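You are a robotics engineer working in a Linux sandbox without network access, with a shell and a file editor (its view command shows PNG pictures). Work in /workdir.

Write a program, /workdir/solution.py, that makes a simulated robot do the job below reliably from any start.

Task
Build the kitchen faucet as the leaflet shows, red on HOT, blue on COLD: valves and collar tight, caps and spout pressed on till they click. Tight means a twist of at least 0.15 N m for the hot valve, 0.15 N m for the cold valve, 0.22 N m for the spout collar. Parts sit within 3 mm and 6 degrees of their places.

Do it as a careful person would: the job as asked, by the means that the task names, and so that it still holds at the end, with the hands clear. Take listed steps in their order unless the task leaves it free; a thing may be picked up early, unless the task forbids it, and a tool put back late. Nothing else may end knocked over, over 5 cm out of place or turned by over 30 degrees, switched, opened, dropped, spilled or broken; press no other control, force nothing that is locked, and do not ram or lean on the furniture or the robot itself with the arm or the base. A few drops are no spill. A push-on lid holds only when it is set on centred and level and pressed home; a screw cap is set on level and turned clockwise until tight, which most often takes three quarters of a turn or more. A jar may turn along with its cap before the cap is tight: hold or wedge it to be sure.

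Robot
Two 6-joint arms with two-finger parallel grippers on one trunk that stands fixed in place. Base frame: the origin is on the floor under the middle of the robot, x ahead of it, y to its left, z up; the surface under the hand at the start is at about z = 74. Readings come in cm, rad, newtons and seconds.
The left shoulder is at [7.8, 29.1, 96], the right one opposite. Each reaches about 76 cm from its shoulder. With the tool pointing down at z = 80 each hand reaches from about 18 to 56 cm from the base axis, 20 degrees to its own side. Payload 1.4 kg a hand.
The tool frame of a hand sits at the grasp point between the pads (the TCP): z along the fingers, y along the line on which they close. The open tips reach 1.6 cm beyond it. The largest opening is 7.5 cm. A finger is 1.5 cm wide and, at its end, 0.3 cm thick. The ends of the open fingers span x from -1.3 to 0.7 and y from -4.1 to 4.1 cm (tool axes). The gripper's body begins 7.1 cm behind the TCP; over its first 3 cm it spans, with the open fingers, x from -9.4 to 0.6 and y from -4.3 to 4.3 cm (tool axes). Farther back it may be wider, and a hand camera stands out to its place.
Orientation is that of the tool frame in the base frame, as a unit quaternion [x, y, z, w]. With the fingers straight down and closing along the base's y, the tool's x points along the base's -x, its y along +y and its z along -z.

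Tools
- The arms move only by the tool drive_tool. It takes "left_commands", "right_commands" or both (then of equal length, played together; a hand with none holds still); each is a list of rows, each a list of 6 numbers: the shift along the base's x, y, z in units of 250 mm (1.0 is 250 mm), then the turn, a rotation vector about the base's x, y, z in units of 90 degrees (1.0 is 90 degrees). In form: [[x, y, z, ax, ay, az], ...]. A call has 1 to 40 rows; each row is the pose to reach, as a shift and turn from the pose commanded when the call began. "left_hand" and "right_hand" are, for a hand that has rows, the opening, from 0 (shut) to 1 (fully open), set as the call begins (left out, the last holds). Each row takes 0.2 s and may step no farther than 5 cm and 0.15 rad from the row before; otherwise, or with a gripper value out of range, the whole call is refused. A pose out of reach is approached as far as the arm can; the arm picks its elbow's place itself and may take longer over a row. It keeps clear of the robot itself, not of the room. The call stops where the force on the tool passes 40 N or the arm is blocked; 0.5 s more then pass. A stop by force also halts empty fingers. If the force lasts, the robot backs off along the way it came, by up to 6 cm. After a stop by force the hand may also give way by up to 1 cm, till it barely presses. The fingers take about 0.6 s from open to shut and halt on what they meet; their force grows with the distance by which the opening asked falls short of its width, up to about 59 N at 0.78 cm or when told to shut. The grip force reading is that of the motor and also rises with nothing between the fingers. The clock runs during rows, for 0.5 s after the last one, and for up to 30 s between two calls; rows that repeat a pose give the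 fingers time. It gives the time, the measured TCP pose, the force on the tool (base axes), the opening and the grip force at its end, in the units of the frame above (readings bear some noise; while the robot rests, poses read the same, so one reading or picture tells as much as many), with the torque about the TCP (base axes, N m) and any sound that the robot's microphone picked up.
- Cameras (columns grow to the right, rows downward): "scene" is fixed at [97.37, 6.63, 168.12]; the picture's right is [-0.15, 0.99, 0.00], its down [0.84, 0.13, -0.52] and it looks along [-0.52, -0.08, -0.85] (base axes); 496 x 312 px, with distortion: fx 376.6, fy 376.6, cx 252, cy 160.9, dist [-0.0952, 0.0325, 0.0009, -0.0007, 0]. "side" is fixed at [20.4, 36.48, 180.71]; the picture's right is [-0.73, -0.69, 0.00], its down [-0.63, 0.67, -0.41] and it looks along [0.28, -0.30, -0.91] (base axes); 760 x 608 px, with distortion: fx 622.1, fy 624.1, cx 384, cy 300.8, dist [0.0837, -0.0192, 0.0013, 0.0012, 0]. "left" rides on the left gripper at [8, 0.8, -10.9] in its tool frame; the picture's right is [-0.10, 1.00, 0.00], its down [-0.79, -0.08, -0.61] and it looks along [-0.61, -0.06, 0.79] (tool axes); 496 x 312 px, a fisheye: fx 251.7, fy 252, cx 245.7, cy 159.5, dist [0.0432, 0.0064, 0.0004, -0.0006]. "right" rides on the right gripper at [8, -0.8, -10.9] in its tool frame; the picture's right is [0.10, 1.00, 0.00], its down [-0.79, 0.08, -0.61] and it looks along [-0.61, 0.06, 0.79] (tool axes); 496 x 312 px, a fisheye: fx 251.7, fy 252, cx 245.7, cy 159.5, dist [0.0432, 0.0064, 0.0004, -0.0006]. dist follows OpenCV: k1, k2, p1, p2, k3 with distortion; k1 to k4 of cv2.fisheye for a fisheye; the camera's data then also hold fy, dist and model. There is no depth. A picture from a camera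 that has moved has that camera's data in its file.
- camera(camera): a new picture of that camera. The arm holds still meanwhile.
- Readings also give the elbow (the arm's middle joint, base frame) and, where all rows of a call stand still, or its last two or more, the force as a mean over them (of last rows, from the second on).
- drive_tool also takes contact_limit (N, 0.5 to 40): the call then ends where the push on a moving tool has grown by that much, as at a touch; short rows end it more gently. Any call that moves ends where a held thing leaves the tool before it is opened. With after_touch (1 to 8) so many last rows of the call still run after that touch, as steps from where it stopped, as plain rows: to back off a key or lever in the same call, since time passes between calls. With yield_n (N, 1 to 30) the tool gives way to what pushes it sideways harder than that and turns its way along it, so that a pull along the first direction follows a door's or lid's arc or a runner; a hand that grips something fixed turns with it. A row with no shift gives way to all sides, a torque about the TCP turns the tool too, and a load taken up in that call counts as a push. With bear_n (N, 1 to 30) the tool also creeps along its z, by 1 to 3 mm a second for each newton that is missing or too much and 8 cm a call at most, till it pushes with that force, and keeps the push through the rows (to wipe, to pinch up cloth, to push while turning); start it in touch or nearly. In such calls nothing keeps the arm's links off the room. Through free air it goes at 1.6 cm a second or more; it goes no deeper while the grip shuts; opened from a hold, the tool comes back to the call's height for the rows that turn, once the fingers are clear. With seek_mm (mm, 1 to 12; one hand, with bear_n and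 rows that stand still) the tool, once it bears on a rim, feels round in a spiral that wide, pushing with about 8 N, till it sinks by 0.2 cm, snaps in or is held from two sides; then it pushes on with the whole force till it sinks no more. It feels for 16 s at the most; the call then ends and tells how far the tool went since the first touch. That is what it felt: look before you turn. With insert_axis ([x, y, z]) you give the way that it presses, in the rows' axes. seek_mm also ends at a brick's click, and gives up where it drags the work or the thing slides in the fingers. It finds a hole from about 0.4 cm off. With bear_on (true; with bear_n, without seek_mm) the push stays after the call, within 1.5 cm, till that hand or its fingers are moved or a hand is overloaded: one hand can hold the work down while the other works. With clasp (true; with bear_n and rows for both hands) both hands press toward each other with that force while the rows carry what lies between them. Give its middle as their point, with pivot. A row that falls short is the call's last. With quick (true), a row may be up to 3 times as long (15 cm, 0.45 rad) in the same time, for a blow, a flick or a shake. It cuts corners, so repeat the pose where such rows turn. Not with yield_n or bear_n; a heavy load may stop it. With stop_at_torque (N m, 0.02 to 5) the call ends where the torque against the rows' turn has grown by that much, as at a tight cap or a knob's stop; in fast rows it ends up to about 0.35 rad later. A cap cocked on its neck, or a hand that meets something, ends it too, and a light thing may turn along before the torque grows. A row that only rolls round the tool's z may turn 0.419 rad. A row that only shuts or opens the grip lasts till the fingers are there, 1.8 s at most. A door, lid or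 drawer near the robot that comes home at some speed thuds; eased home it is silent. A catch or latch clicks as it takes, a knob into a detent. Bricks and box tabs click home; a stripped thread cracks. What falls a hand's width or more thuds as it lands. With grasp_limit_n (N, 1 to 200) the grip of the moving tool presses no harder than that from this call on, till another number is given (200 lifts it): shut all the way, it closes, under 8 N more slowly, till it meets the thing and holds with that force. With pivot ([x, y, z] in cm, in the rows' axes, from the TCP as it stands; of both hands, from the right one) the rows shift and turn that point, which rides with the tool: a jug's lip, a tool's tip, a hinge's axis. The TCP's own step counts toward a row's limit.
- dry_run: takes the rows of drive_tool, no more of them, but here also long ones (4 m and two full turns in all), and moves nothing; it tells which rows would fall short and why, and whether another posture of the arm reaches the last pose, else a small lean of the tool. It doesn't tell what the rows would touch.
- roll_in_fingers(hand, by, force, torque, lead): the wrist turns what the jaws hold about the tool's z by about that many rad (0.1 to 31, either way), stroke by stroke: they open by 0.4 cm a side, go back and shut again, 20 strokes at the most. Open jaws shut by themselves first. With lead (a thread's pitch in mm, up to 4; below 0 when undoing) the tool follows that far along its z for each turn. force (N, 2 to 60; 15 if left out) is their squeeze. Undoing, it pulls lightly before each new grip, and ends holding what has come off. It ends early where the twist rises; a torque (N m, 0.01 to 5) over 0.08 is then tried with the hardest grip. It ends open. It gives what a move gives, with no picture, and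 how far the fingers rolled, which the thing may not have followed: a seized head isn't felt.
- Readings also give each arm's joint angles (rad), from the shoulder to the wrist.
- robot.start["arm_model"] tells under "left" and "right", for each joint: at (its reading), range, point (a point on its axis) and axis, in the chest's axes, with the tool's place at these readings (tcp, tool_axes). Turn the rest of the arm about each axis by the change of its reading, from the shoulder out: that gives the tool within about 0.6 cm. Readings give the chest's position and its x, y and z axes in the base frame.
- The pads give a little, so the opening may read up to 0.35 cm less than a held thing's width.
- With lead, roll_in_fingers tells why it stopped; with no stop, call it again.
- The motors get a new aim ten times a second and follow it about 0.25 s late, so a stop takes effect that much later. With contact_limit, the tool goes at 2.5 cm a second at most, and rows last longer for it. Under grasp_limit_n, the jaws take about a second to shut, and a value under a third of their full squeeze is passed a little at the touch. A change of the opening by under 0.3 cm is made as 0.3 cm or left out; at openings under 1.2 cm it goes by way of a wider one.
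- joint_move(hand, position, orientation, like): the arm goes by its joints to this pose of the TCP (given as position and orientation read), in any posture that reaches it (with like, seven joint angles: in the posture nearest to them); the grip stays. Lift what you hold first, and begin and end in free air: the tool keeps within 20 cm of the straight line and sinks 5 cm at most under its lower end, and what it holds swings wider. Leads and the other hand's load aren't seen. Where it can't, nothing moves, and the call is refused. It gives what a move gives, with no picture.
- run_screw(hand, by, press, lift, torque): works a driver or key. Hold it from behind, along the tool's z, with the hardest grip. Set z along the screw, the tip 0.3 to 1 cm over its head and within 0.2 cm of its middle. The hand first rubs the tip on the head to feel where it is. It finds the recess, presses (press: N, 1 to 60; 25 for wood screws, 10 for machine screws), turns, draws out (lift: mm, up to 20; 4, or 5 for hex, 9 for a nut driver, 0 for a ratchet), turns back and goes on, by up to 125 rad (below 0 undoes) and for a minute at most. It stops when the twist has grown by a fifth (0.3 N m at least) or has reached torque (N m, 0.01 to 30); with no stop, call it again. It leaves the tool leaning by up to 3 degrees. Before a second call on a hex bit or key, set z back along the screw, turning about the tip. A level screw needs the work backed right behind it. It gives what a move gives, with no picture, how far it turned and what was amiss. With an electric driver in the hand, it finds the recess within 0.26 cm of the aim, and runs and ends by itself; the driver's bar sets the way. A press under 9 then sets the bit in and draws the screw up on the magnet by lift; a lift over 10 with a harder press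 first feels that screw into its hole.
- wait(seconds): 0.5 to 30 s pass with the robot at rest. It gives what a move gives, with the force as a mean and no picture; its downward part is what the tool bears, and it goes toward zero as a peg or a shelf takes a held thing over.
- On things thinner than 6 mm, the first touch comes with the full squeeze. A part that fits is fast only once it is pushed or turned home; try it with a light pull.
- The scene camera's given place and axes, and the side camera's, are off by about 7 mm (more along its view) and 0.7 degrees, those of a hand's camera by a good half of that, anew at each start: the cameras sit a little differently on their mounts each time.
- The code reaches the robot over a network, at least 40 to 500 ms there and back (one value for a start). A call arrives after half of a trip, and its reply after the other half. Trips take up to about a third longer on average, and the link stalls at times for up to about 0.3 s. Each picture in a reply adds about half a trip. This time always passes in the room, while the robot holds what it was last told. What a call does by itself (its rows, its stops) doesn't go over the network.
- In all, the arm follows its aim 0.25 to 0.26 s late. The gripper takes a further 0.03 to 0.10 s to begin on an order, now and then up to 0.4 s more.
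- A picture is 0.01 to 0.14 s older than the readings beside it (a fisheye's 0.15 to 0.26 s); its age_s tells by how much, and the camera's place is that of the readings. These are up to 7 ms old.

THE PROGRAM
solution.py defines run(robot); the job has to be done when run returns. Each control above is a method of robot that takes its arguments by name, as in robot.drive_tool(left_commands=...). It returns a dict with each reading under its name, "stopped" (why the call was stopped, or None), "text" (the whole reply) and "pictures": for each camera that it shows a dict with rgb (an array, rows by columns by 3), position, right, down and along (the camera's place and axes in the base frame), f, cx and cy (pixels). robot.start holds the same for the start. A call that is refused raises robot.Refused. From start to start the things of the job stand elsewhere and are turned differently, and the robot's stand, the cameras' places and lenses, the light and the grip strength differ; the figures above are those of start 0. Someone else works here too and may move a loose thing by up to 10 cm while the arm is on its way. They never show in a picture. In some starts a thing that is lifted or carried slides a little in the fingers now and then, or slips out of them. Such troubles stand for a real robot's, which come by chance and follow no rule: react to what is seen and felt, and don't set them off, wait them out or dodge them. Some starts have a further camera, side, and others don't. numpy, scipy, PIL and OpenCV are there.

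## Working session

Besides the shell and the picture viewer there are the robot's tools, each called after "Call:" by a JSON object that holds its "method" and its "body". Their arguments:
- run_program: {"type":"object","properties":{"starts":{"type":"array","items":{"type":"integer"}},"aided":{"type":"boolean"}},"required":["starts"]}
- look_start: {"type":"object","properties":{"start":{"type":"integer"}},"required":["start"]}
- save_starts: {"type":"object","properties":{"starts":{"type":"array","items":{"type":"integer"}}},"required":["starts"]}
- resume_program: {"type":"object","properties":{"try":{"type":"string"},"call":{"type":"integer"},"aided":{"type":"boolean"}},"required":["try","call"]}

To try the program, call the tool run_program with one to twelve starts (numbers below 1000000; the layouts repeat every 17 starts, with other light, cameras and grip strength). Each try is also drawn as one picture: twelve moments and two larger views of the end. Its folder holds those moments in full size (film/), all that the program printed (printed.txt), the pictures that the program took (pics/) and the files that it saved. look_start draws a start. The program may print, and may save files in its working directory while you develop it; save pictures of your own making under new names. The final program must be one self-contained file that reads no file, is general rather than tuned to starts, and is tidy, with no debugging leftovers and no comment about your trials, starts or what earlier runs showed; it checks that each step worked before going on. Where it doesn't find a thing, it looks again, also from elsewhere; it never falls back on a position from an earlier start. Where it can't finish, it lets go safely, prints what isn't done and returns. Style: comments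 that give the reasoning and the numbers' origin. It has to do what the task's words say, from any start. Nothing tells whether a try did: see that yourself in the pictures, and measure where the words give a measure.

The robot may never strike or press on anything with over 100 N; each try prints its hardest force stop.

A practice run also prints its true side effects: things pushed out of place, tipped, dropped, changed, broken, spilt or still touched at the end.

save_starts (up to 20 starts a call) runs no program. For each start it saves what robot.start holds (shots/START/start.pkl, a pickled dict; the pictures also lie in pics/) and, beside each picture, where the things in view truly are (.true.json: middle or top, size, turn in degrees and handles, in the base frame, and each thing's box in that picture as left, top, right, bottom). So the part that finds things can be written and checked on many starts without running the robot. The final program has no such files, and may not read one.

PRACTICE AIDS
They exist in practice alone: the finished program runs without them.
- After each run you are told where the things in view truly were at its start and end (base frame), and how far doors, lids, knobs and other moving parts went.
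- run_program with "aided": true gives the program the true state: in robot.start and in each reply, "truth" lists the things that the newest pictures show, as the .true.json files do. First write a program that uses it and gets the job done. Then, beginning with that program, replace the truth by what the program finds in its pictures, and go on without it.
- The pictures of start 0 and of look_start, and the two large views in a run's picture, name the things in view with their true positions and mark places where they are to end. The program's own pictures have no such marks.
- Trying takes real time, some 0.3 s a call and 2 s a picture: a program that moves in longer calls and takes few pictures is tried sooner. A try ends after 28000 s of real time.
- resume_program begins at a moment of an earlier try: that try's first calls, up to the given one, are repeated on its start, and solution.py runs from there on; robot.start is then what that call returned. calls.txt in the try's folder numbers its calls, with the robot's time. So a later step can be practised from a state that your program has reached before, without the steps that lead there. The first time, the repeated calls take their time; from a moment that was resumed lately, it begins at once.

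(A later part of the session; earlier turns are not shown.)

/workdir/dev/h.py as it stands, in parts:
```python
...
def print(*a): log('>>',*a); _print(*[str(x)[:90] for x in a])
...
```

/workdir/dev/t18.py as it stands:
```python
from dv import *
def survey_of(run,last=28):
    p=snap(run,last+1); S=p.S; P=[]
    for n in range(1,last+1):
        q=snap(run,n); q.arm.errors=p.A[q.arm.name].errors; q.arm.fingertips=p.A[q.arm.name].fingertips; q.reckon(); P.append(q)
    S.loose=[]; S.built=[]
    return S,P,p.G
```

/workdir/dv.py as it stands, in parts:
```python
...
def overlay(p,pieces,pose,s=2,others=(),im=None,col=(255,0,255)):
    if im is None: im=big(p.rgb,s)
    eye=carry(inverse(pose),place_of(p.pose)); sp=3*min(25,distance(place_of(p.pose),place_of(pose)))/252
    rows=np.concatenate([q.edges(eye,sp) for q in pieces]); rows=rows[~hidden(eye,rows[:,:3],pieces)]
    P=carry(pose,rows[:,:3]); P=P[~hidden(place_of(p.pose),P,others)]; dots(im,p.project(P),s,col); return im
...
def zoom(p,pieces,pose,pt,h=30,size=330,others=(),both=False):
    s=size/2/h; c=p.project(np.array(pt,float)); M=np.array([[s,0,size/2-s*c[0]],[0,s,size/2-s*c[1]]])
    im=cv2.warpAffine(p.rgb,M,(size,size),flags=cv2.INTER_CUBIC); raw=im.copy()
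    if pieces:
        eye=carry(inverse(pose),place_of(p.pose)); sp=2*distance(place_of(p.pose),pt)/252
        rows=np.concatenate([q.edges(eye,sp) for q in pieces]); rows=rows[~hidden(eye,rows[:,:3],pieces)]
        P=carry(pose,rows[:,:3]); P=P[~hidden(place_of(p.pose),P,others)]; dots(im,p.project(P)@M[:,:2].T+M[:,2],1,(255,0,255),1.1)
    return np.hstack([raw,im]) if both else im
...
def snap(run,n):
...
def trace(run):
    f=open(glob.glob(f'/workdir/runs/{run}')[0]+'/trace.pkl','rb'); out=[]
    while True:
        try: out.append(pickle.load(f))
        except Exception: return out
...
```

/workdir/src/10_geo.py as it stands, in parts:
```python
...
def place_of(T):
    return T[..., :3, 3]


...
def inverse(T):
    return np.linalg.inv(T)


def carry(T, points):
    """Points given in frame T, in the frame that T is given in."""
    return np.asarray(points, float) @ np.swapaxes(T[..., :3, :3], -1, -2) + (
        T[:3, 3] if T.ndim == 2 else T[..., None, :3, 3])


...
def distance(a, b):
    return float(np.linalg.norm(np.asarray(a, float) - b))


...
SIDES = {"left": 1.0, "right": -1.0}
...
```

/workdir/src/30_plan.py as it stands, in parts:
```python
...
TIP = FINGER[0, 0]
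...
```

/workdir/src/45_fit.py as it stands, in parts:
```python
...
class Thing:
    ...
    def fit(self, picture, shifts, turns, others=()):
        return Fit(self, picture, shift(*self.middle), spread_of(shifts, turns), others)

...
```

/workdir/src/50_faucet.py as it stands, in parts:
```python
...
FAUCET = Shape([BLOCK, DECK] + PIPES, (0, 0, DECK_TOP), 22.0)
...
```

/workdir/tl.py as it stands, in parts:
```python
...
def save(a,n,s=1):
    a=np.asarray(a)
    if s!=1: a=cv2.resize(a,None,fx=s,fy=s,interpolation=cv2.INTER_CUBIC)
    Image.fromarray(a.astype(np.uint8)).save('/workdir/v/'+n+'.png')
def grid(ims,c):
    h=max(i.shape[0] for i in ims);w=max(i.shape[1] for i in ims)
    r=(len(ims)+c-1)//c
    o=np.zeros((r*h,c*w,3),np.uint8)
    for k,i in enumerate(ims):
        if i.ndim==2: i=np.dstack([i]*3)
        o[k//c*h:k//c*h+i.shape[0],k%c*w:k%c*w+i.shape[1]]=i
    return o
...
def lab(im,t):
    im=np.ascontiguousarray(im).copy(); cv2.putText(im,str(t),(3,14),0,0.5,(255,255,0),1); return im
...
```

View /workdir/v/s.png

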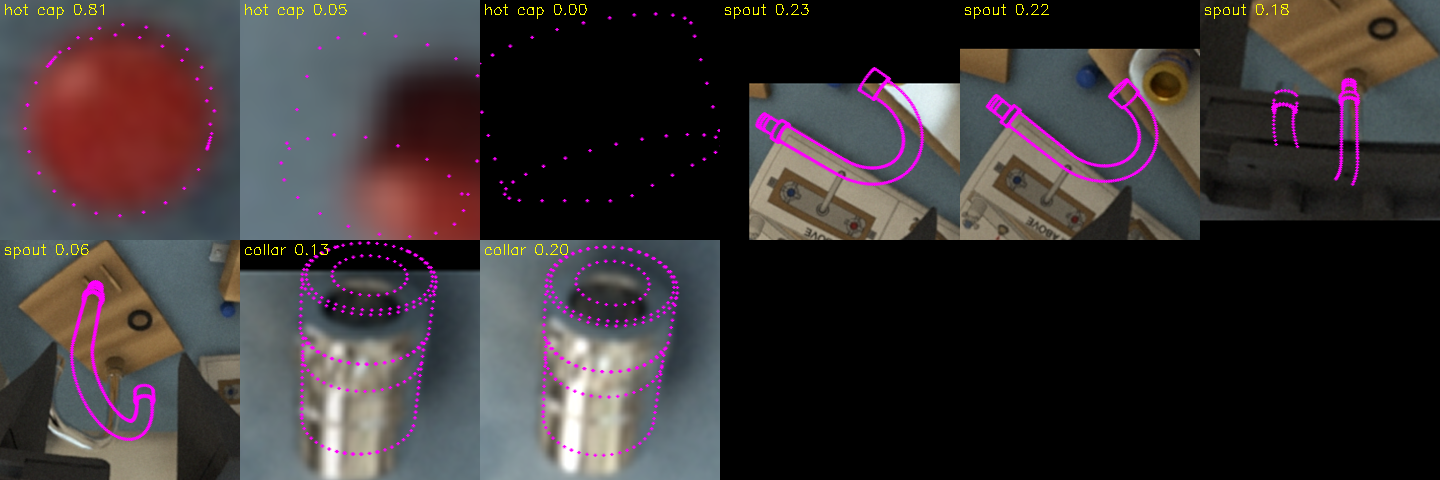

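```bash
cd /workdir && cat src/50_faucet.py && python3 - <<E
exec(open('dev/t18.py').read())
S,P,G=survey_of('029_start39')
ims=[]
for p in P:
    f=S.faucet.fit(p,.15,.008); print(p.n,p.arm.name,round(f.support,2),f.count,place_of(f.pivot)-S.faucet.middle)
    if p.n in (5,11,14,16,21,22,23,25,28): ims.append(lab(overlay(p,FAUCET.pieces,S.faucet.pose,1.3),str(p.n)))
print({a:P[0].A[a].errors for a in SIDES},{a:snap('029_start39',29).A[a].errors for a in SIDES})
save(grid(ims,3),'s')
E
```

```text
# ------------------------------------------------------------------ the faucet's base

# Sizes (cm) were measured in pictures. The faucet's frame lies on the floor under its middle,
# with x pointing away from the robot, so heights in it are those of the base frame.
BLOCK_TOP, DECK_TOP, SEAT_TOP, POST_TOP = 77.05, 78.4, 80.3, 80.6
SEAT_Y = 10.15
BLOCK = Prism([(5, 15), (-5, 15), (-5, -15), (5, -15)], 74.35, BLOCK_TOP, WOOD)
DECK = block(np.eye(4), 3.0, 13.0, BLOCK_TOP, DECK_TOP)
SEAT = [(1.56, DECK_TOP, BRASS), (1.61, SEAT_TOP, BRASS), (1.04, SEAT_TOP, BORE), (1.04, DECK_TOP)]
POST = [(0.89, DECK_TOP, BRASS), (0.89, POST_TOP - 0.17, BRASS), (0.72, POST_TOP, BRASS), (0.58, POST_TOP, BORE), (0, POST_TOP)]
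PIPES = [Lathe(SEAT, shift(y=SEAT_Y)), Lathe(SEAT, shift(y=-SEAT_Y)), Lathe(POST)]
# Seen from above: a frame of wood round the pale deck, two brass seats, and the table round it.
FAUCET_PATTERN = np.concatenate([
    patch(4.75, 14.75, 77.0, WOOD, 1.0, hole=(3.25, 13.25)), patch(2.0, 7.5, 78.5, PALE, 0.5),
    patch(2.0, 7.5, 78.5, WOOD, -0.5), patch(8.0, 18.0, 77.0, WOOD, -0.7, hole=(6.5, 16.5))]
    + [patch(1.25, 1.25, 80.0, BRASS, 0.4, at=(0, y)) for y in (SEAT_Y, -SEAT_Y)])
FAUCET = Shape([BLOCK, DECK] + PIPES, (0, 0, DECK_TOP), 22.0)


def spot_faucet(pictures):
    """Where each picture, taken as its camera's place was read, shows the faucet: (picture, pose).

    The cameras are off by some centimetres each, so the pictures first vote for a region."""
    yaws = np.radians(np.arange(-24, 25, 3))
    views = [Overview([picture], (10, -50), (85, 50), cell=0.5) for picture in pictures]
    scores = np.array([[view.match(FAUCET_PATTERN, yaw) for yaw in yaws] for view in views])
    votes = sum(cv2.dilate(np.maximum(score, 0) ** 2, np.ones((15, 15))) for score in scores.max(1))
    votes = cv2.GaussianBlur(votes, (0, 0), 4)
    grid = views[0].grid
    near = np.linalg.norm(grid - grid.reshape(-1, 2)[votes.argmax()], axis=-1) < 6
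    found = []
    for picture, score in zip(pictures, scores * near):
        k, i, j = np.unravel_index(score.argmax(), score.shape)
        if score[k, i, j] > 0.7:
            found.append((picture, shift(*grid[i, j]) @ spin(Z, yaws[k])))
    return found


def find_fingertips(arm, pictures):
    """Where the camera sees the middle between the open fingertips, in its own frame."""
    blend = copy.copy(pictures[0])
    blend.rgb = np.median([picture.rgb for picture in pictures], axis=0)   # a calm background
    blend.plain, blend.own_hand = np.full_like(blend.plain, 255), []
    hand = Thing(Shape([Fingers(FULL_OPENING)], (0, 0, 0), 7.0), blend.tool)
    fit = Fit(hand, blend, blend.pose @ shift(z=11.0), spread_of((0.25, 0.25, 0.45), 0.008))
    if fit.support > 0.6:
        arm.fingertips = carry(inverse(blend.pose) @ fit.pose, [0, 0, TIP])


def calibrate(faucet):
    """Find the arms' set-up errors, and where the faucet stands, so that all its fits agree."""
    fits, middle = faucet.fits, shift(*faucet.shape.middle)
    arms = list(dict.fromkeys(fit.picture.arm for fit in fits))
    by_arm = [np.array([fit.picture.arm is arm for fit in fits]) for arm in arms]
    tools = np.array([fit.picture.read_tool for fit in fits])
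    seen = np.array([inverse(fit.picture.pose) @ fit.pose @ middle for fit in fits])
    scale = np.linalg.inv(np.linalg.cholesky([fit.doubt for fit in fits]))

    def stand(values):
        return faucet.pose @ shift(*values[-3:-1]) @ spin(Z, values[-1])

    def misfits(values):
        found, expected = np.zeros_like(seen), stand(values) @ middle
        for arm, mine, errors in zip(arms, by_arm, values[:-3].reshape(len(arms), -1)):
            arm.errors = errors * ERROR_SPREAD
            found[mine] = arm.to_true(tools[mine]) @ arm.mount @ seen[mine]
        return np.einsum("nij,nj->ni", scale, np.c_[place_of(found) - place_of(expected), rotvec_between(expected, found)])

    def residuals(values):
        rows = (misfits(values) * weights).ravel()
        tips = [(carry(arm.mount, arm.fingertips) - [0, 0, TIP]) / 0.03 for arm in arms if arm.fingertips is not None]
        return np.concatenate([rows, values[:-3], values[-3:] / 10] + tips)

    values = np.concatenate([arm.errors / ERROR_SPREAD for arm in arms] + [np.zeros(3)])
    weights = np.ones((len(fits), 1))
    for _ in range(4):      # a fit that went astray loses its say, round by round
        values = least_squares(residuals, values, ftol=1e-3).x
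        misfit = (misfits(values) ** 2).mean(1, keepdims=True)
        weights = 1 / (1 + misfit / max(3.0, np.median(misfit)))
    faucet.pose = stand(values)
    return np.sqrt(misfit[:, 0])
1 left 0.04 28 [ 0. -0.  0.]
2 left 0.16 165 [ 0.28  0.38 -0.13]
3 left 0.57 106 [-0.29  0.1  -0.47]
4 left 0.61 302 [ 0.05  0.02 -0.22]
5 left 0.49 142 [-0.14 -0.17 -0.08]
6 left 0.11 105 [-0.03 -0.13  0.01]
7 right 0.08 125 [ 0.02 -0.08 -0.03]
8 right 0.18 198 [ 0.11 -0.36 -0.06]
9 right 0.26 219 [-0.12 -0.26 -0.1 ]
10 right 0.67 284 [ 0.02 -0.24 -0.11]
11 right 0.59 220 [-0.08  0.07 -0.  ]
12 right 0.43 122 [0.03 0.18 0.01]
13 right 0.65 220 [-0.06  0.05 -0.05]
14 right 0.51 306 [ 0.1  -0.03 -0.29]
15 right 0.64 312 [ 0.06 -0.01  0.12]
16 right 0.61 423 [-0.12  0.07 -0.09]
17 right 0.61 437 [-0.04  0.09  0.01]
18 right 0.63 373 [ 0.15 -0.08  0.13]
19 right 0.61 401 [-0.02  0.03  0.05]
20 right 0.57 317 [0.09 0.07 0.08]
21 left 0.56 265 [-0.1  -0.09  0.09]
22 left 0.57 346 [ 0.08  0.1  -0.03]
23 left 0.55 285 [0.11 0.1  0.15]
24 left 0.57 401 [-0.06 -0.06 -0.09]
25 left 0.6 433 [-0.08 -0.09  0.06]
26 left 0.61 359 [ 0.02 -0.04  0.07]
27 left 0.6 405 [0.1  0.1  0.01]
28 left 0.55 350 [0.08 0.02 0.06]
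{'left': array([-1.06, -0.73,  0.96,  3.42, -1.95,  2.86,  0.18,  0.27,  0.52,  0.06,  0.31,  0.18,  0.2 , -0.17,  0.47,  0.  ]), 'right': array([0., 0., 0., 0., 0., 0., 0., 0., 0., 0., 0., 0., 0., 0., 0., 0.])} {'left': array([-1.06, -0.73,  0.96,  3.42, -1.95,  2.86,  0.18,  0.27,  0.52,  0.06,  0.31,  0.18,  0.2 , -0.17,  0.47,  0.  ]), 'right': array([ 0.01, -0.58,  1.19,  2.45, -0.35, -1.08,  0.06,  0.16,  0.18,  0.09,  0.2 ,  0.38, -0.47,  0.01,  0.28,  0.08])}
```

View /workdir/v/s.png

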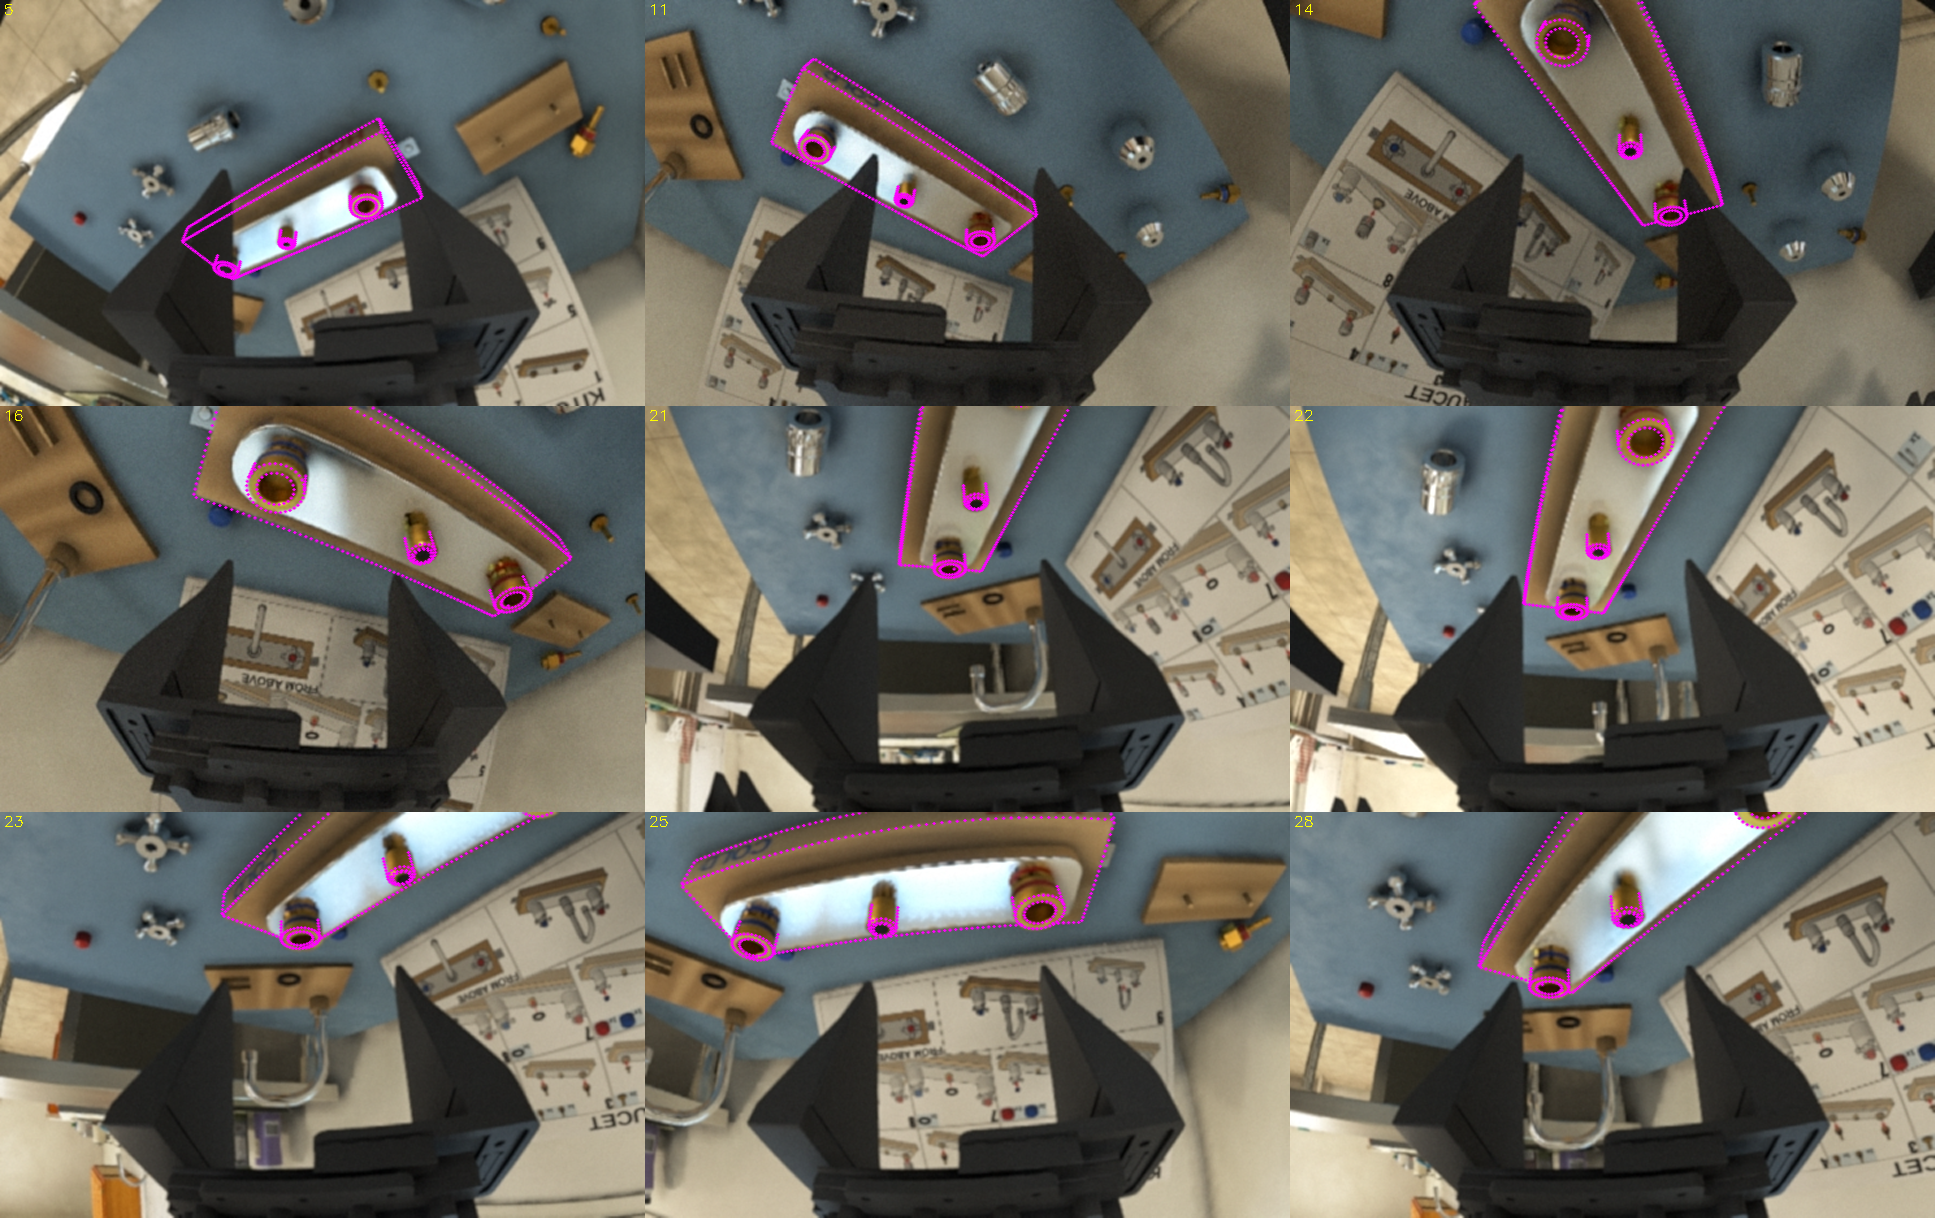

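```bash
cd /workdir && grep -h "survey" runs/028_*/log.txt runs/029_*/log.txt | cut -c1-110; echo; grep -n "STEP seal" -A45 runs/029_start33/log.txt | cut -c1-230 | head -60; echo; grep -n "STEP collar" -A14 runs/029_start35/log.txt | cut -c1-260
```

```text
[87 129s] survey 28 faucet [-0.58  0.01] True missing [] cpu 39
[114 185s] survey 36 faucet [0.53 2.55] True missing ['cold valve'] cpu 48
[87 136s] survey 28 faucet [-0.85  1.02] True missing [] cpu 40
[87 121s] survey 28 faucet [ 0.63 -0.32] True missing [] cpu 42
[142 292s] survey 46 faucet [-0.37  0.32] True missing [] cpu 47
[87 118s] survey 28 faucet [-0.34  1.59] True missing [] cpu 40
[128 224s] survey 41 faucet [0.13 0.36] True missing [] cpu 46
[87 114s] survey 28 faucet [-0.56  1.23] True missing [] cpu 40
[87 126s] survey 28 faucet [-0.79 -1.15] True missing [] cpu 43
[87 115s] survey 28 faucet [-0.1   0.42] True missing [] cpu 42
[87 123s] survey 28 faucet [0.57 1.78] True missing [] cpu 40
[87 109s] survey 28 faucet [-0.72  0.43] True missing [] cpu 41
[87 110s] survey 28 faucet [ 0.43 -0.39] True missing [] cpu 39
[87 144s] survey 28 faucet [-0.5  -0.14] True missing [] cpu 39
[114 176s] survey 36 faucet [0.56 2.43] True missing [] cpu 45
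[87 120s] survey 28 faucet [0.31 0.29] True missing [] cpu 37
[87 129s] survey 28 faucet [-0.59  0.11] True missing [] cpu 39
[87 115s] survey 28 faucet [-0.88  1.13] True missing [] cpu 38
[125 210s] survey 40 faucet [-1.44 -0.03] True missing ['hot cap'] cpu 42
[87 139s] survey 28 faucet [ 0.56 -0.33] True missing [] cpu 40
[87 117s] survey 28 faucet [ 0.67 -0.91] True missing [] cpu 38
[87 114s] survey 28 faucet [-0.43  0.26] True missing [] cpu 37
[87 114s] survey 28 faucet [-0.41  1.43] True missing [] cpu 38
[87 112s] survey 28 faucet [-0.83 -0.93] True missing [] cpu 40

134:[871 1326s] STEP seal
135-[871 1326s]    next_move seal left grip 1 cost 0.6 tilt 15>18 from [33.09 -2.84 74.33] rest None
136-[878 1340s]    inspect pic 146 1.34 0.82/117 0.82/116 moved [ 0.13 -0.15  0.05] err [ 0.14 -0.14  0.19] tilt 0/0 true [32.7, -2.6, 74.2] yaw -7.0
137-[878 1340s]    next_move seal left grip 1 cost 0.5 tilt 15>18 from [33.22 -2.99 74.39] rest None
138-[888 1354s]    sink 1.20 2.5 74.85/0 74.76/1 74.59/1 74.44/5 74.41/8 
139-[891 1358s]    take pic 147 0.81/116 0.82/117 0.80/115 width 0.76 force 58.5 hold [ 0.32 -1.39  1.77]
140-[897 1368s]    measure pic 149 d 0.20 off [ 0.27 -0.07] z 83.12 hold [ 0.14 -1.43  1.83] ['0.60/105 0.50/59', '0.63/107 0.55/59'] err [-0.01 -0.05  0.02] tilt 11/9 true [53.5, 4.9, 83.3] yaw -42.0
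141-[902 1373s]    measure pic 151 d 0.20 off [0.1  0.14] z 81.32 hold [ 0.04 -1.52  1.91] ['0.55/102 0.47/61'] err [ 0.02 -0.03 -0.08] tilt 11/8 true [53.3, 5.1, 81.6] yaw -42.0
142-[912 1383s]    sink 1.22 4.0 81.32/1 81.29/1 81.06/0 80.88/1 80.69/0 80.44/0 80.27/4 80.24/4 80.21/6 foot [-0.16 -0.07]
143-[932 1406s]    check pic 155 False rating 1.05 0.67/112 0.62/100 off [ 0.19 -0.2   1.3 ] err [ 0.16 -0.24 -0.22] tilt 27/27 true [53.6, 5.1, 80.1] yaw -40.0
144-[939 1416s]    approach FAILED [ 0.83  0.72 -0.05]
145-[946 1423s]    sink 1.80 8.0 80.97/5 80.92/4 80.94/7 80.91/7 80.89/10 80.85/12 80.84/12 80.83/14 
146-[948 1426s]    ease_down left high [-0.77 -0.63 -0.  ] tool y [0.77 0.64 0.01] tilt 23
147-[958 1436s]    check pic 159 False rating 1.07 0.70/117 0.61/105 off [ 0.03 -0.12  1.44] err [-0.01 -0.17 -0.08] tilt 25/24 true [53.6, 5.1, 80.1] yaw -40.0
148-[964 1446s]    approach FAILED [ 0.78  0.69 -0.07]
149-[971 1453s]    sink 1.80 8.0 80.95/4 80.92/5 80.89/7 80.92/7 80.87/11 80.86/12 80.84/13 80.83/16 
150-[973 1456s]    ease_down left high [-0.8 -0.6 -0. ] tool y [0.77 0.64 0.01] tilt 23
151-[983 1467s]    check pic 163 False rating 1.08 0.69/109 0.63/98 off [ 0.18 -0.22  1.21] err [ 0.15 -0.17 -0.3 ] tilt 24/23 true [53.6, 5.0, 80.1] yaw -40.0
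152-[989 1476s]    approach FAILED [ 0.9   0.74 -0.04]
153-[995 1482s]    sink 1.80 8.0 80.98/4 80.91/3 80.94/5 80.91/9 80.92/9 80.89/10 80.84/12 
154-[997 1486s]    ease_down left high [-0.79 -0.61 -0.  ] tool y [0.77 0.64 0.01] tilt 23
155-[1007 1496s]    check pic 167 False rating 1.05 0.68/114 0.61/106 off [-0.02 -0.15  1.46] err [ 0.05 -0.11  0.05] tilt 22/22 true [53.5, 5.0, 80.0] yaw -40.0
156-[1016 1508s]    approach FAILED [ 0.71  0.69 -0.06]
157-[1022 1514s]    sink 1.80 8.0 80.96/2 80.92/5 80.90/7 80.88/8 80.84/11 80.82/13 80.78/16 
158-[1024 1517s]    ease_down left high [-0.8 -0.6 -0. ] tool y [0.77 0.63 0.01] tilt 23
159-[1034 1527s]    check pic 171 False rating 1.06 0.67/108 0.63/100 off [ 0.19 -0.24  1.25] err [ 0.25 -0.2  -0.16] tilt 22/22 true [53.5, 5.0, 80.0] yaw -40.0
160-[1041 1537s]    approach FAILED [ 0.77  0.69 -0.06]
161-[1047 1543s]    sink 1.80 8.0 80.96/3 80.90/5 80.92/7 80.91/7 80.87/10 80.85/12 80.82/14 
162-[1049 1547s]    ease_down left high [-0.8 -0.6 -0. ] tool y [0.77 0.63 0.01] tilt 23
163-[1059 1557s]    check pic 175 False rating 1.08 0.70/114 0.62/106 off [ 0.03 -0.17  1.39] err [ 0.09 -0.12 -0.02] tilt 22/22 true [53.5, 5.0, 80.0] yaw -40.0
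164-[1065 1566s]    approach FAILED [0.88 0.7  0.01]
165-[1072 1573s]    sink 1.80 8.0 81.03/-0 80.93/6 80.92/7 80.92/7 80.91/10 80.88/12 80.84/13 80.80/16 
166-[1074 1577s]    ease_down left high [-0.8  -0.61 -0.  ] tool y [0.77 0.64 0.01] tilt 23
167-[1084 1587s]    check pic 179 False rating 1.09 0.68/108 0.66/98 off [ 0.17 -0.22  1.26] err [ 0.23 -0.18 -0.15] tilt 22/22 true [53.5, 5.0, 80.0] yaw -40.0
168-[1091 1597s]    approach FAILED [ 0.89  0.7  -0.08]
169-[1098 1604s]    sink 1.80 8.0 80.94/3 80.91/5 80.92/7 80.92/8 80.87/10 80.86/12 80.83/12 80.79/15 
170-[1100 1607s]    ease_down left high [-0.81 -0.59 -0.  ] tool y [0.77 0.63 0.01] tilt 23
171-[1110 1617s]    check pic 183 False rating 1.07 0.69/114 0.62/107 off [ 0.02 -0.18  1.44] err [ 0.08 -0.13  0.02] tilt 22/22 true [53.5, 5.0, 80.0] yaw -40.0
172-[1110 1617s] >> Setback: the seal doesn't sit well
173:[1110 1617s] STEP seal
174-[1110 1617s]    next_move seal left grip 2 cost 50.7 tilt 46>45 from [54.01  4.48 80.02] rest (array([36.39, -1.27, 74.  ]), np.True_)
175-[1116 1630s]    inspect pic 185 1.01 0.65/108 0.59/72 moved [0.11 0.05 0.08] err [ 0.19 -0.08  0.1 ] tilt 23/22 true [53.5, 5.0, 80.0] yaw -40.0
176-[1116 1630s]    next_move seal left grip 2 cost 42.6 tilt 46>45 from [54.12  4.53 80.1 ] rest (array([36.39, -1.27, 74.  ]), np.True_)
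177-[1116 1630s] >> Setback: the seal is out of reach
178:[1116 1630s] STEP seal
179-[1116 1630s]    next_move seal left grip 2 cost 42.6 tilt 46>45 from [54.12  4.53 80.1 ] rest (array([36.39, -1.27, 74.  ]), np.True_)
180-[1122 1645s]    inspect pic 187 1.01 0.65/106 0.59/91 moved [ 0.05  0.04 -0.02] err [ 0.25 -0.04  0.08] tilt 22/22 true [53.5, 5.0, 80.0] yaw -40.0
181-[1122 1645s]    next_move seal left grip 2 cost 40.3 tilt 40>45 from [54.18  4.57 80.08] rest (array([36.39, -1.27, 74.  ]), np.True_)
182-[1122 1645s] >> Setback: the seal is out of reach
183:[1122 1645s] STEP seal
184-[1122 1645s]    next_move seal left grip 2 cost 40.3 tilt 40>45 from [54.18  4.57 80.08] rest (array([36.39, -1.27, 74.  ]), np.True_)
185-[1128 1658s]    inspect pic 189 0.99 0.64/105 0.57/72 moved [0.01 0.   0.01] err [ 0.26 -0.04  0.09] tilt 23/22 true [53.5, 5.0, 80.0] yaw -40.0
186-[1128 1658s]    next_move seal left grip 2 cost 39.6 tilt 40>45 from [54.19  4.57 80.09] rest (array([36.39, -1.27, 74.  ]), np.True_)
187-[1128 1658s] >> Setback: the seal is out of reach
188:[1128 1658s] STEP seal
189-[1128 1658s]    next_move seal left grip 2 cost 39.6 tilt 40>45 from [54.19  4.57 80.09] rest (array([36.39, -1.27, 74.  ]), np.True_)
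190-[1134 1672s]    inspect pic 191 1.01 0.65/105 0.59/91 moved [-0.03  0.02 -0.03] err [ 0.23 -0.02  0.06] tilt 23/22 true [53.5, 5.0, 80.0] yaw -40.0
191-[1134 1672s]    next_move seal left grip 2 cost 42.3 tilt 40>45 from [54.16  4.59 80.06] rest (array([36.39, -1.27, 74.  ]), np.True_)
192-[1134 1672s] >> Setback: the seal is out of reach
193:[1134 1672s] STEP seal

142:[909 1307s] STEP collar
143-[909 1307s]    next_move collar right grip 0 cost 1.8 tilt 30>60 from [27.94 -9.74 75.77] rest None
144-[916 1322s]    inspect pic 158 0.93 0.34/184 0.37/205 moved [0.28 0.65 0.05] err [0.17 0.41 0.11] tilt 90/90 true [27.0, -11.0, 75.7] yaw 59.0
145-[916 1322s]    next_move collar right grip 0 cost 1.9 tilt 30>60 from [28.21 -9.09 75.81] rest None
146-[924 1337s]    take pic 159 0.37/205 0.35/188 0.33/200 width 3.32 force 52.9 hold [2.94 0.   2.33]
147-[925 1341s]    ! stopped in row 17 (right hand): the held thing left the tool; the commanded pose is now the measured one heard: thud
148-[926 1342s]    insert SETBACK stopped in row 17 (right hand): the held thing left the tool; the commanded pose is now the measured one
149-[926 1342s] >> Setback: stopped in row 17 (right hand): the held thing left the tool; the commanded pose is now the measured one
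150-[952 1374s]    search pic 167 for ['collar'] near [38.26 -0.5  87.9 ] {'reach': np.float64(12.830194339616977)} found [('collar', 0.79, [34.6, 9.5, 75.7])] truth [('spout collar', [34.4, 7.5, 75.7], 90)]
151:[952 1374s] STEP collar
152-[952 1374s]    next_move collar left grip 0 cost 1.9 tilt 53>37 from [34.59  9.49 75.73] rest (array([26.62, 11.95, 74.  ]), np.True_)
153-[959 1389s]    inspect pic 169 1.15 0.41/226 0.48/216 moved [ 0.04 -0.3   0.09] err [-0.02 -0.11  0.12] tilt 90/90 true [34.4, 7.5, 75.7] yaw 13.0
154-[959 1389s]    next_move collar left grip 0 cost 1.8 tilt 53>37 from [34.63  9.19 75.82] rest (array([26.62, 11.95, 74.  ]), np.True_)
155-[967 1405s]    take pic 170 0.39/225 0.48/216 0.36/251 width 3.3 force 52.8 hold [-1.96 -0.    3.3 ]
156-[968 1410s]    ! stopped in row 21 (left hand): the held thing left the tool; the commanded pose is now the measured one
157-[969 1411s]    ! None heard: thud
158-[969 1411s]    set_down SETBACK stopped in row 21 (left hand): the held thing left the tool; the commanded pose is now the measured one
159-[969 1411s] >> Setback: stopped in row 21 (left hand): the held thing left the tool; the commanded pose is now the measured one
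160-[983 1432s]    search pic 174 for ['collar'] near [26.8  11.93 87.71] {'reach': np.float64(12.830194339616977)} found [] truth [('spout collar', [16.7, 35.9, 1.7], 90)]
161:[983 1432s] STEP collar
162-[990 1446s]    check pic 176 BLIND False rating 0.31 0.16/234 0.08/237 off [ 0.11 -0.14  0.05] err [ 31.92 -35.98  80.15] tilt 2/90 true [16.7, 35.9, 1.7] yaw -99.0
163-[1063 1564s]    search pic 200 for ['collar'] near None {'away': 30.0} found [] truth [('spout collar', [16.7, 35.9, 1.7], 90)]
164-[1152 1739s]    search pic 228 for ['collar'] near None {'away': 24.0} found [] truth [('spout collar', [16.7, 35.9, 1.7], 90)]
165-[1152 1739s] >> Giving up: dev: too many searches
166-[1153 1749s] >> Not done: collar, spout
167-[1153 1749s] END cpu 136 MB 278 pics 228
```

```bash
cd /workdir && python3 - <<E
from dv import *
run='029_start33'; ims=[]
for n in (152,153,154,155,166,167,184,185):
    p=snap(run,n); pt=carry(p.S.faucet.pose,(0,0,80)); h=3.2*252/distance(pt,place_of(p.pose))
    ims.append(lab(zoom(p,None,None,pt,h=h,size=380),f'{n} {p.arm.name} {np.round(place_of(p.pose)-pt)}'))
save(grid(ims,4),'s')
for t in trace(run):
    if 934<=t['n']<=948: print(t['n'],t['ctx'],t['ok'],t['k'],carry(inverse(p.S.faucet.pose)@t['true'],[.55,0,TIP]),t['f'],t['w'])
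E
```

```text
934 approach True {'contact_limit': 8} [ 1.25  1.27 80.9 ] [-1.1, 0.5, 0.3] 2.4
935 approach True {} [ 1.24  1.18 80.75] [-2.4, 0.5, -0.9] 2.4
936 approach True {} [ 1.33  1.08 80.84] [-2.7, 0.8, 0.4] 2.4
937 approach True {} [ 1.3   1.02 80.86] [-0.4, 0.6, 0.5] 2.4
938 approach True {'contact_limit': 8} [ 0.73  0.53 80.82] [3.5, 0.0, 2.3] 2.4
939 approach True {} [ 0.88  0.76 80.81] [1.1, -1.7, 4.6] 2.4
940 ease_down True {} [ 0.74  0.57 80.75] [1.7, -0.2, 3.5] 2.4
941 ease_down True {} [ 0.7   0.51 80.77] [2.6, 1.2, 7.3] 2.4
942 ease_down True {} [ 0.65  0.47 80.74] [2.9, 2.0, 7.2] 2.36
943 ease_down True {} [ 0.61  0.43 80.72] [2.5, 3.4, 9.9] 2.36
944 ease_down True {} [ 0.57  0.39 80.68] [2.2, 4.5, 12.2] 2.36
945 ease_down True {} [ 0.55  0.36 80.67] [2.7, 4.8, 12.0] 2.36
946 ease_down True {} [ 0.53  0.34 80.66] [2.4, 6.5, 14.2] 2.32
947 ease_down True {} [ 0.17  0.23 84.57] [2.9, -1.9, -0.2] 2.4
948 ease_down True {'opening': 7.5} [ 0.27  0.21 84.83] [-2.6, 0.6, 0.0] 7.48
```

View /workdir/v/s.png

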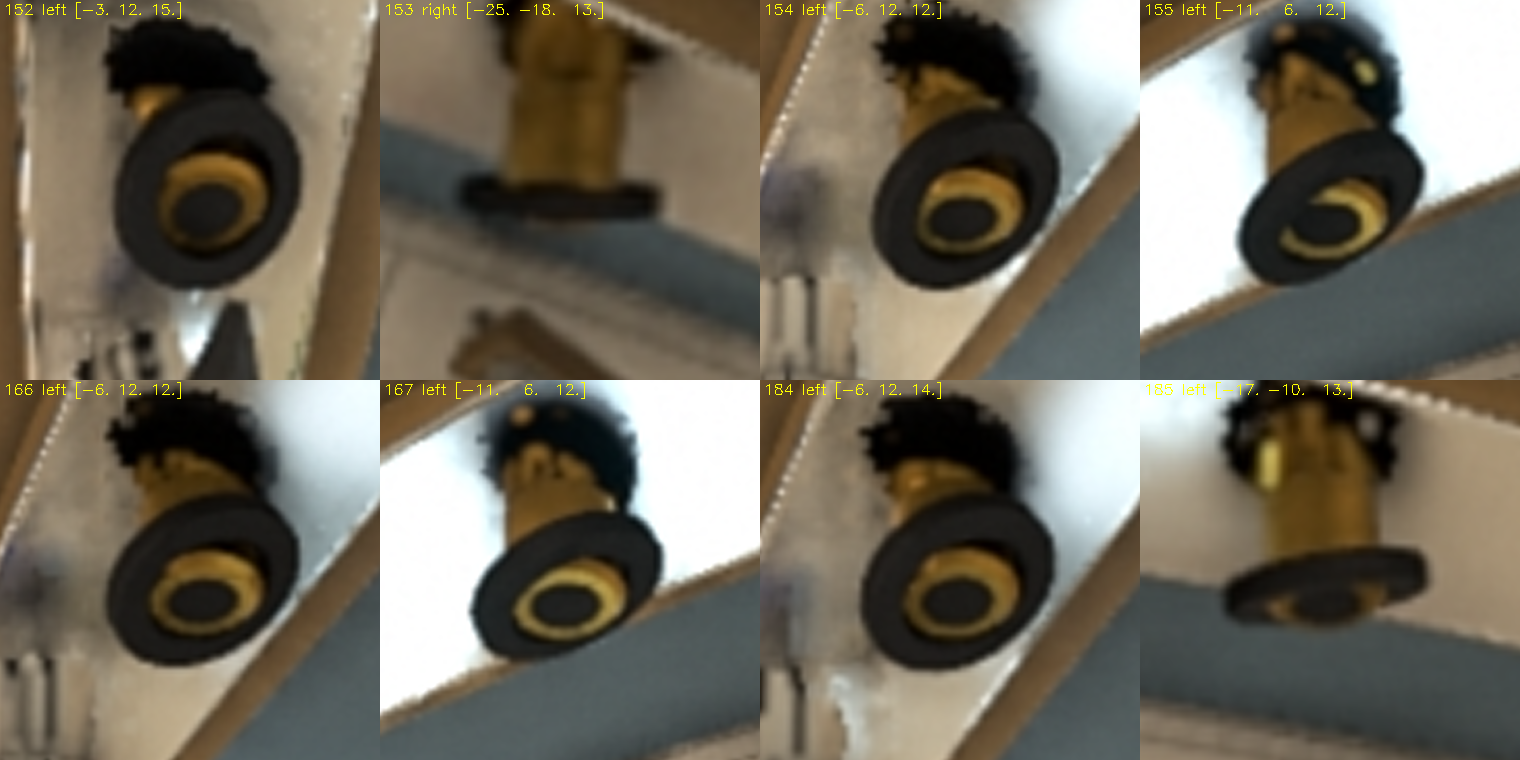

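```bash
cd /workdir && sed -n 1,228p runs/029_start42/log.txt | grep -v "measure\|check pic.*True\|holds_twist\|strokes\|sink\|press\| inspect pic" | cut -c1-210 | awk '!/next_move/ || prev!~/next_move/ {print} {prev=$0}' | sed -n 8,100p
```

```text
[127 199s]    next_move washer right grip 0 cost 1.3 tilt 8>8 from [18.12 13.8  75.51] rest None
[141 228s]    take pic 40 0.45/57 0.50/64 width 0.45 force 59.2 hold [-0.27 -0.    2.94]
[169 260s] STEP hot valve
[169 260s]    next_move hot valve left grip 0 cost 2.0 tilt 30>60 from [48.75 36.52 75.27] rest None
[180 282s]    take SETBACK the hot valve doesn't show where it should
[180 282s] >> Setback: the hot valve doesn't show where it should
[180 282s] STEP hot valve
[180 282s]    next_move hot valve left grip 0 cost 2.1 tilt 45>45 from [48.78 36.58 75.3 ] rest (array([29.38, 27.68, 74.  ]), np.True_)
[195 311s]    take pic 52 0.55/110 0.54/76 0.54/162 width 0.7 force 59.4 hold [ 4.3  -0.01  3.36]
[294 483s]    screw tight
[294 483s] STEP cold valve
[294 483s]    next_move cold valve left grip 0 cost 3.8 tilt 27>60 from [41.01 45.05 75.25] rest (array([ 28.28, -18.83,  74.  ]), np.True_)
[311 512s]    take pic 61 0.57/134 0.45/140 0.49/157 width 0.7 force 59.2 hold [ 4.76 -0.11  2.13]
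[326 530s]    search pic 65 for ['cold valve'] near [42.68 46.02 82.63] {'reach': np.float64(13.280243893371345)} found [('cold valve', 0.92, [46.1, 51.1, 75.3])] truth [('cold valve', [47.1, 50.4, 75.3], 90)]
[326 530s] STEP cold valve
[326 530s]    next_move cold valve left grip 0 cost 2.6 tilt 33>60 from [46.11 51.11 75.31] rest (array([ 28.28, -18.83,  74.  ]), np.True_)
[340 556s]    take pic 68 0.48/104 0.55/150 0.50/172 width 0.73 force 59.1 hold [ 4.41 -0.12  3.38]
[370 604s]    search pic 77 for ['cold valve'] near [31.37 22.5  95.16] {'reach': np.float64(13.280243893371345)} found [('cold valve', 0.86, [47.2, 30.6, 75.3])] truth [('cold valve', [48.0, 30.0, 75.3], 90)]
[370 604s] STEP cold valve
[370 604s]    next_move cold valve left grip 0 cost 2.3 tilt 30>60 from [47.18 30.56 75.3 ] rest None
[382 623s]    approach FAILED [-0.17 -0.47  0.93]
[383 625s]    take SETBACK the fingers met something on their way to the cold valve
[383 625s] >> Setback: the fingers met something on their way to the cold valve
[383 625s] STEP cold valve
[383 625s]    next_move cold valve left grip 0 cost 2.5 tilt 45>45 from [47.42 30.45 75.3 ] rest (array([29.38, 27.68, 74.  ]), np.True_)
[395 650s]    approach FAILED [ 0.27 -0.75  0.71]
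[396 651s]    take SETBACK the fingers met something on their way to the cold valve
[396 651s] >> Setback: the fingers met something on their way to the cold valve
[396 651s] STEP cold valve
[396 651s]    next_move cold valve left grip 0 cost 3.2 tilt 33>60 from [47.44 30.37 75.35] rest (array([ 28.28, -18.83,  74.  ]), np.True_)
[410 676s]    take pic 86 0.52/148 0.60/125 0.50/166 width 0.73 force 58.9 hold [3.78 0.01 3.96]
[430 707s]    set_down ok
[430 707s]    next_move cold valve right grip 0 cost 0.0 tilt 8>8 from [ 28.71 -20.33  77.3 ] rest None
[447 737s]    take pic 89 0.46/142 0.53/151 0.49/149 width 0.7 force 58.8 hold [0.64 0.   5.71]
[533 894s]    screw tight
[533 894s] STEP hot shroud
[533 894s]    next_move shroud left grip 0 cost 0.2 tilt 0>0 from [23.56 47.44 76.63] rest None
[547 925s]    take pic 98 0.60/181 0.55/162 0.61/196 width 4.06 force 58.6 hold [0.08 0.   2.95]
[595 978s] STEP cold shroud
[595 978s]    next_move shroud left grip 0 cost 0.1 tilt 15>15 from [24.4  19.04 76.72] rest None
[608 1006s]    take pic 109 0.58/183 0.59/170 0.52/178 width 4.06 force 59.0 hold [0.7  0.   3.01]
[654 1055s] STEP hot handle
[654 1055s]    next_move handle left grip 0 cost 3.3 tilt 23>23 from [20.96 -9.85 74.93] rest None
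[668 1082s]    approach FAILED [ 0.58 -0.06  0.52]
[669 1084s]    take SETBACK the fingers met something on their way to the handle
[669 1084s] >> Setback: the fingers met something on their way to the handle
[669 1084s] STEP hot handle
[669 1084s]    next_move handle left grip 0 cost 5.9 tilt 22>23 from [ 20.98 -10.04  75.08] rest None
[686 1114s]    approach FAILED [ 0.24 -0.13  0.51]
[687 1115s]    take SETBACK the fingers met something on their way to the handle
[687 1115s] >> Setback: the fingers met something on their way to the handle
[687 1115s] STEP hot handle
[687 1115s]    next_move handle right grip 1 cost 8.6 tilt 0>0 from [ 20.99 -10.06  75.18] rest (array([ 28.27, -17.33,  74.  ]), np.True_)
[695 1137s]    ! None right hand out of reach, approached as far as the arm can: row 11 (row 11: the arm would meet the robot's body; short by 1.9 cm and 0.0 rad)
[696 1138s]    take SETBACK a pose was out of reach
[696 1138s] >> Setback: a pose was out of reach
[696 1138s] STEP hot handle
[696 1138s]    next_move handle right grip 1 cost 9.4 tilt 0>0 from [21.05 -9.62 74.83] rest (array([ 28.27, -17.33,  74.  ]), np.True_)
[703 1152s]    ! None right hand out of reach, approached as far as the arm can: row 10 (row 10: the arm would meet the robot's body; short by 1.7 cm and 0.0 rad)
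[704 1153s]    take SETBACK a pose was out of reach
[704 1153s] >> Setback: a pose was out of reach
[704 1153s] STEP hot handle
[704 1153s]    next_move handle left grip 0 cost 9.5 tilt 23>23 from [21.05 -9.74 74.89] rest None
[721 1191s]    take pic 128 0.50/243 0.39/178 0.52/237 width 5.92 force 59.1 hold [-0.66 -0.    1.75]
[762 1240s] STEP cold handle
[762 1240s]    next_move handle right grip 0 cost 0.6 tilt 0>0 from [ 25.13 -30.98  74.98] rest None
[780 1271s]    take pic 137 0.35/231 0.41/237 0.37/259 width 5.92 force 59.1 hold [0.11 0.   1.65]
[818 1315s] STEP hot cap
[818 1315s]    next_move hot cap left grip 0 cost 0.0 tilt 7>8 from [23.84  1.6  74.78] rest None
[831 1344s]    take pic 146 0.74/40 0.72/41 0.82/49 width 1.85 force 59.3 hold [0.26 0.   2.18]
[852 1370s]    ! None heard: snap
[859 1375s] STEP cold cap
[859 1375s]    next_move cold cap left grip 0 cost 2.0 tilt 15>15 from [19.99 39.6  74.71] rest None
[872 1403s]    take pic 155 0.48/45 0.47/33 0.41/42 width 1.78 force 58.6 hold [-0.28 -0.    2.02]
[894 1434s]    ! None heard: snap
[901 1440s] STEP seal
[901 1440s]    next_move seal left grip 1 cost 0.2 tilt 7>13 from [25.44 -6.99 74.34] rest None
[918 1466s]    take pic 164 0.80/119 0.76/93 0.81/115 width 0.73 force 59.0 hold [ 0.22 -1.38  1.75]
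[963 1519s]    check pic 172 False rating 0.82 0.66/107 0.35/116 off [ 0.04 -0.01  1.23] err [ 0.09 -0.05 -0.18] tilt 18/17 true [38.5, 5.0, 80.0] yaw -30.0
[984 1547s]    ease_down left high [-0.76  0.65 -0.  ] tool y [ 0.78 -0.63  0.  ] tilt 0
[988 1549s] STEP collar
[988 1549s]    next_move collar right grip 0 cost 2.6 tilt 53>37 from [29.78  8.42 75.73] rest (array([ 25.23, -12.85,  74.  ]), np.True_)
[1002 1583s]    take pic 177 0.44/218 0.46/217 0.41/239 width 3.33 force 58.2 hold [-1.89 -0.08  3.41]
[1016 1602s]    set_down ok
[1016 1602s]    next_move collar left grip 0 cost 0.0 tilt 8>8 from [ 25.17 -13.45  76.4 ] rest None
[1031 1632s]    take pic 180 0.41/194 0.50/249 0.42/250 width 3.33 force 58.5 hold [0.67 0.   4.  ]
[1065 1672s]    search pic 190 for ['collar'] near [34.37  1.85 86.43] {'reach': np.float64(12.830194339616977)} found [('collar', 1.37, [28.4, -0.5, 76.5])] truth [('spout collar', [28.7, -0.6, 76.4], 0)]
[1065 1672s] STEP collar
[1065 1672s]    next_move collar right grip 0 cost 0.0 tilt 7>8 from [28.42 -0.51 76.54] rest None
[1079 1698s]    take pic 193 0.50/238 0.52/232 0.55/249 width 3.33 force 58.8 hold [0.45 0.   3.98]
[1113 1737s]    search pic 203 for ['collar'] near [31.31  1.63 87.58] {'reach': np.float64(12.830194339616977)} found [('collar', 1.3, [28.1, 0.7, 76.4])] truth [('spout collar', [28.5, 0.4, 76.4], 0)]
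[1113 1737s] STEP collar
[1113 1737s]    next_move collar right grip 0 cost 0.0 tilt 8>8 from [28.15  0.7  76.44] rest None
```

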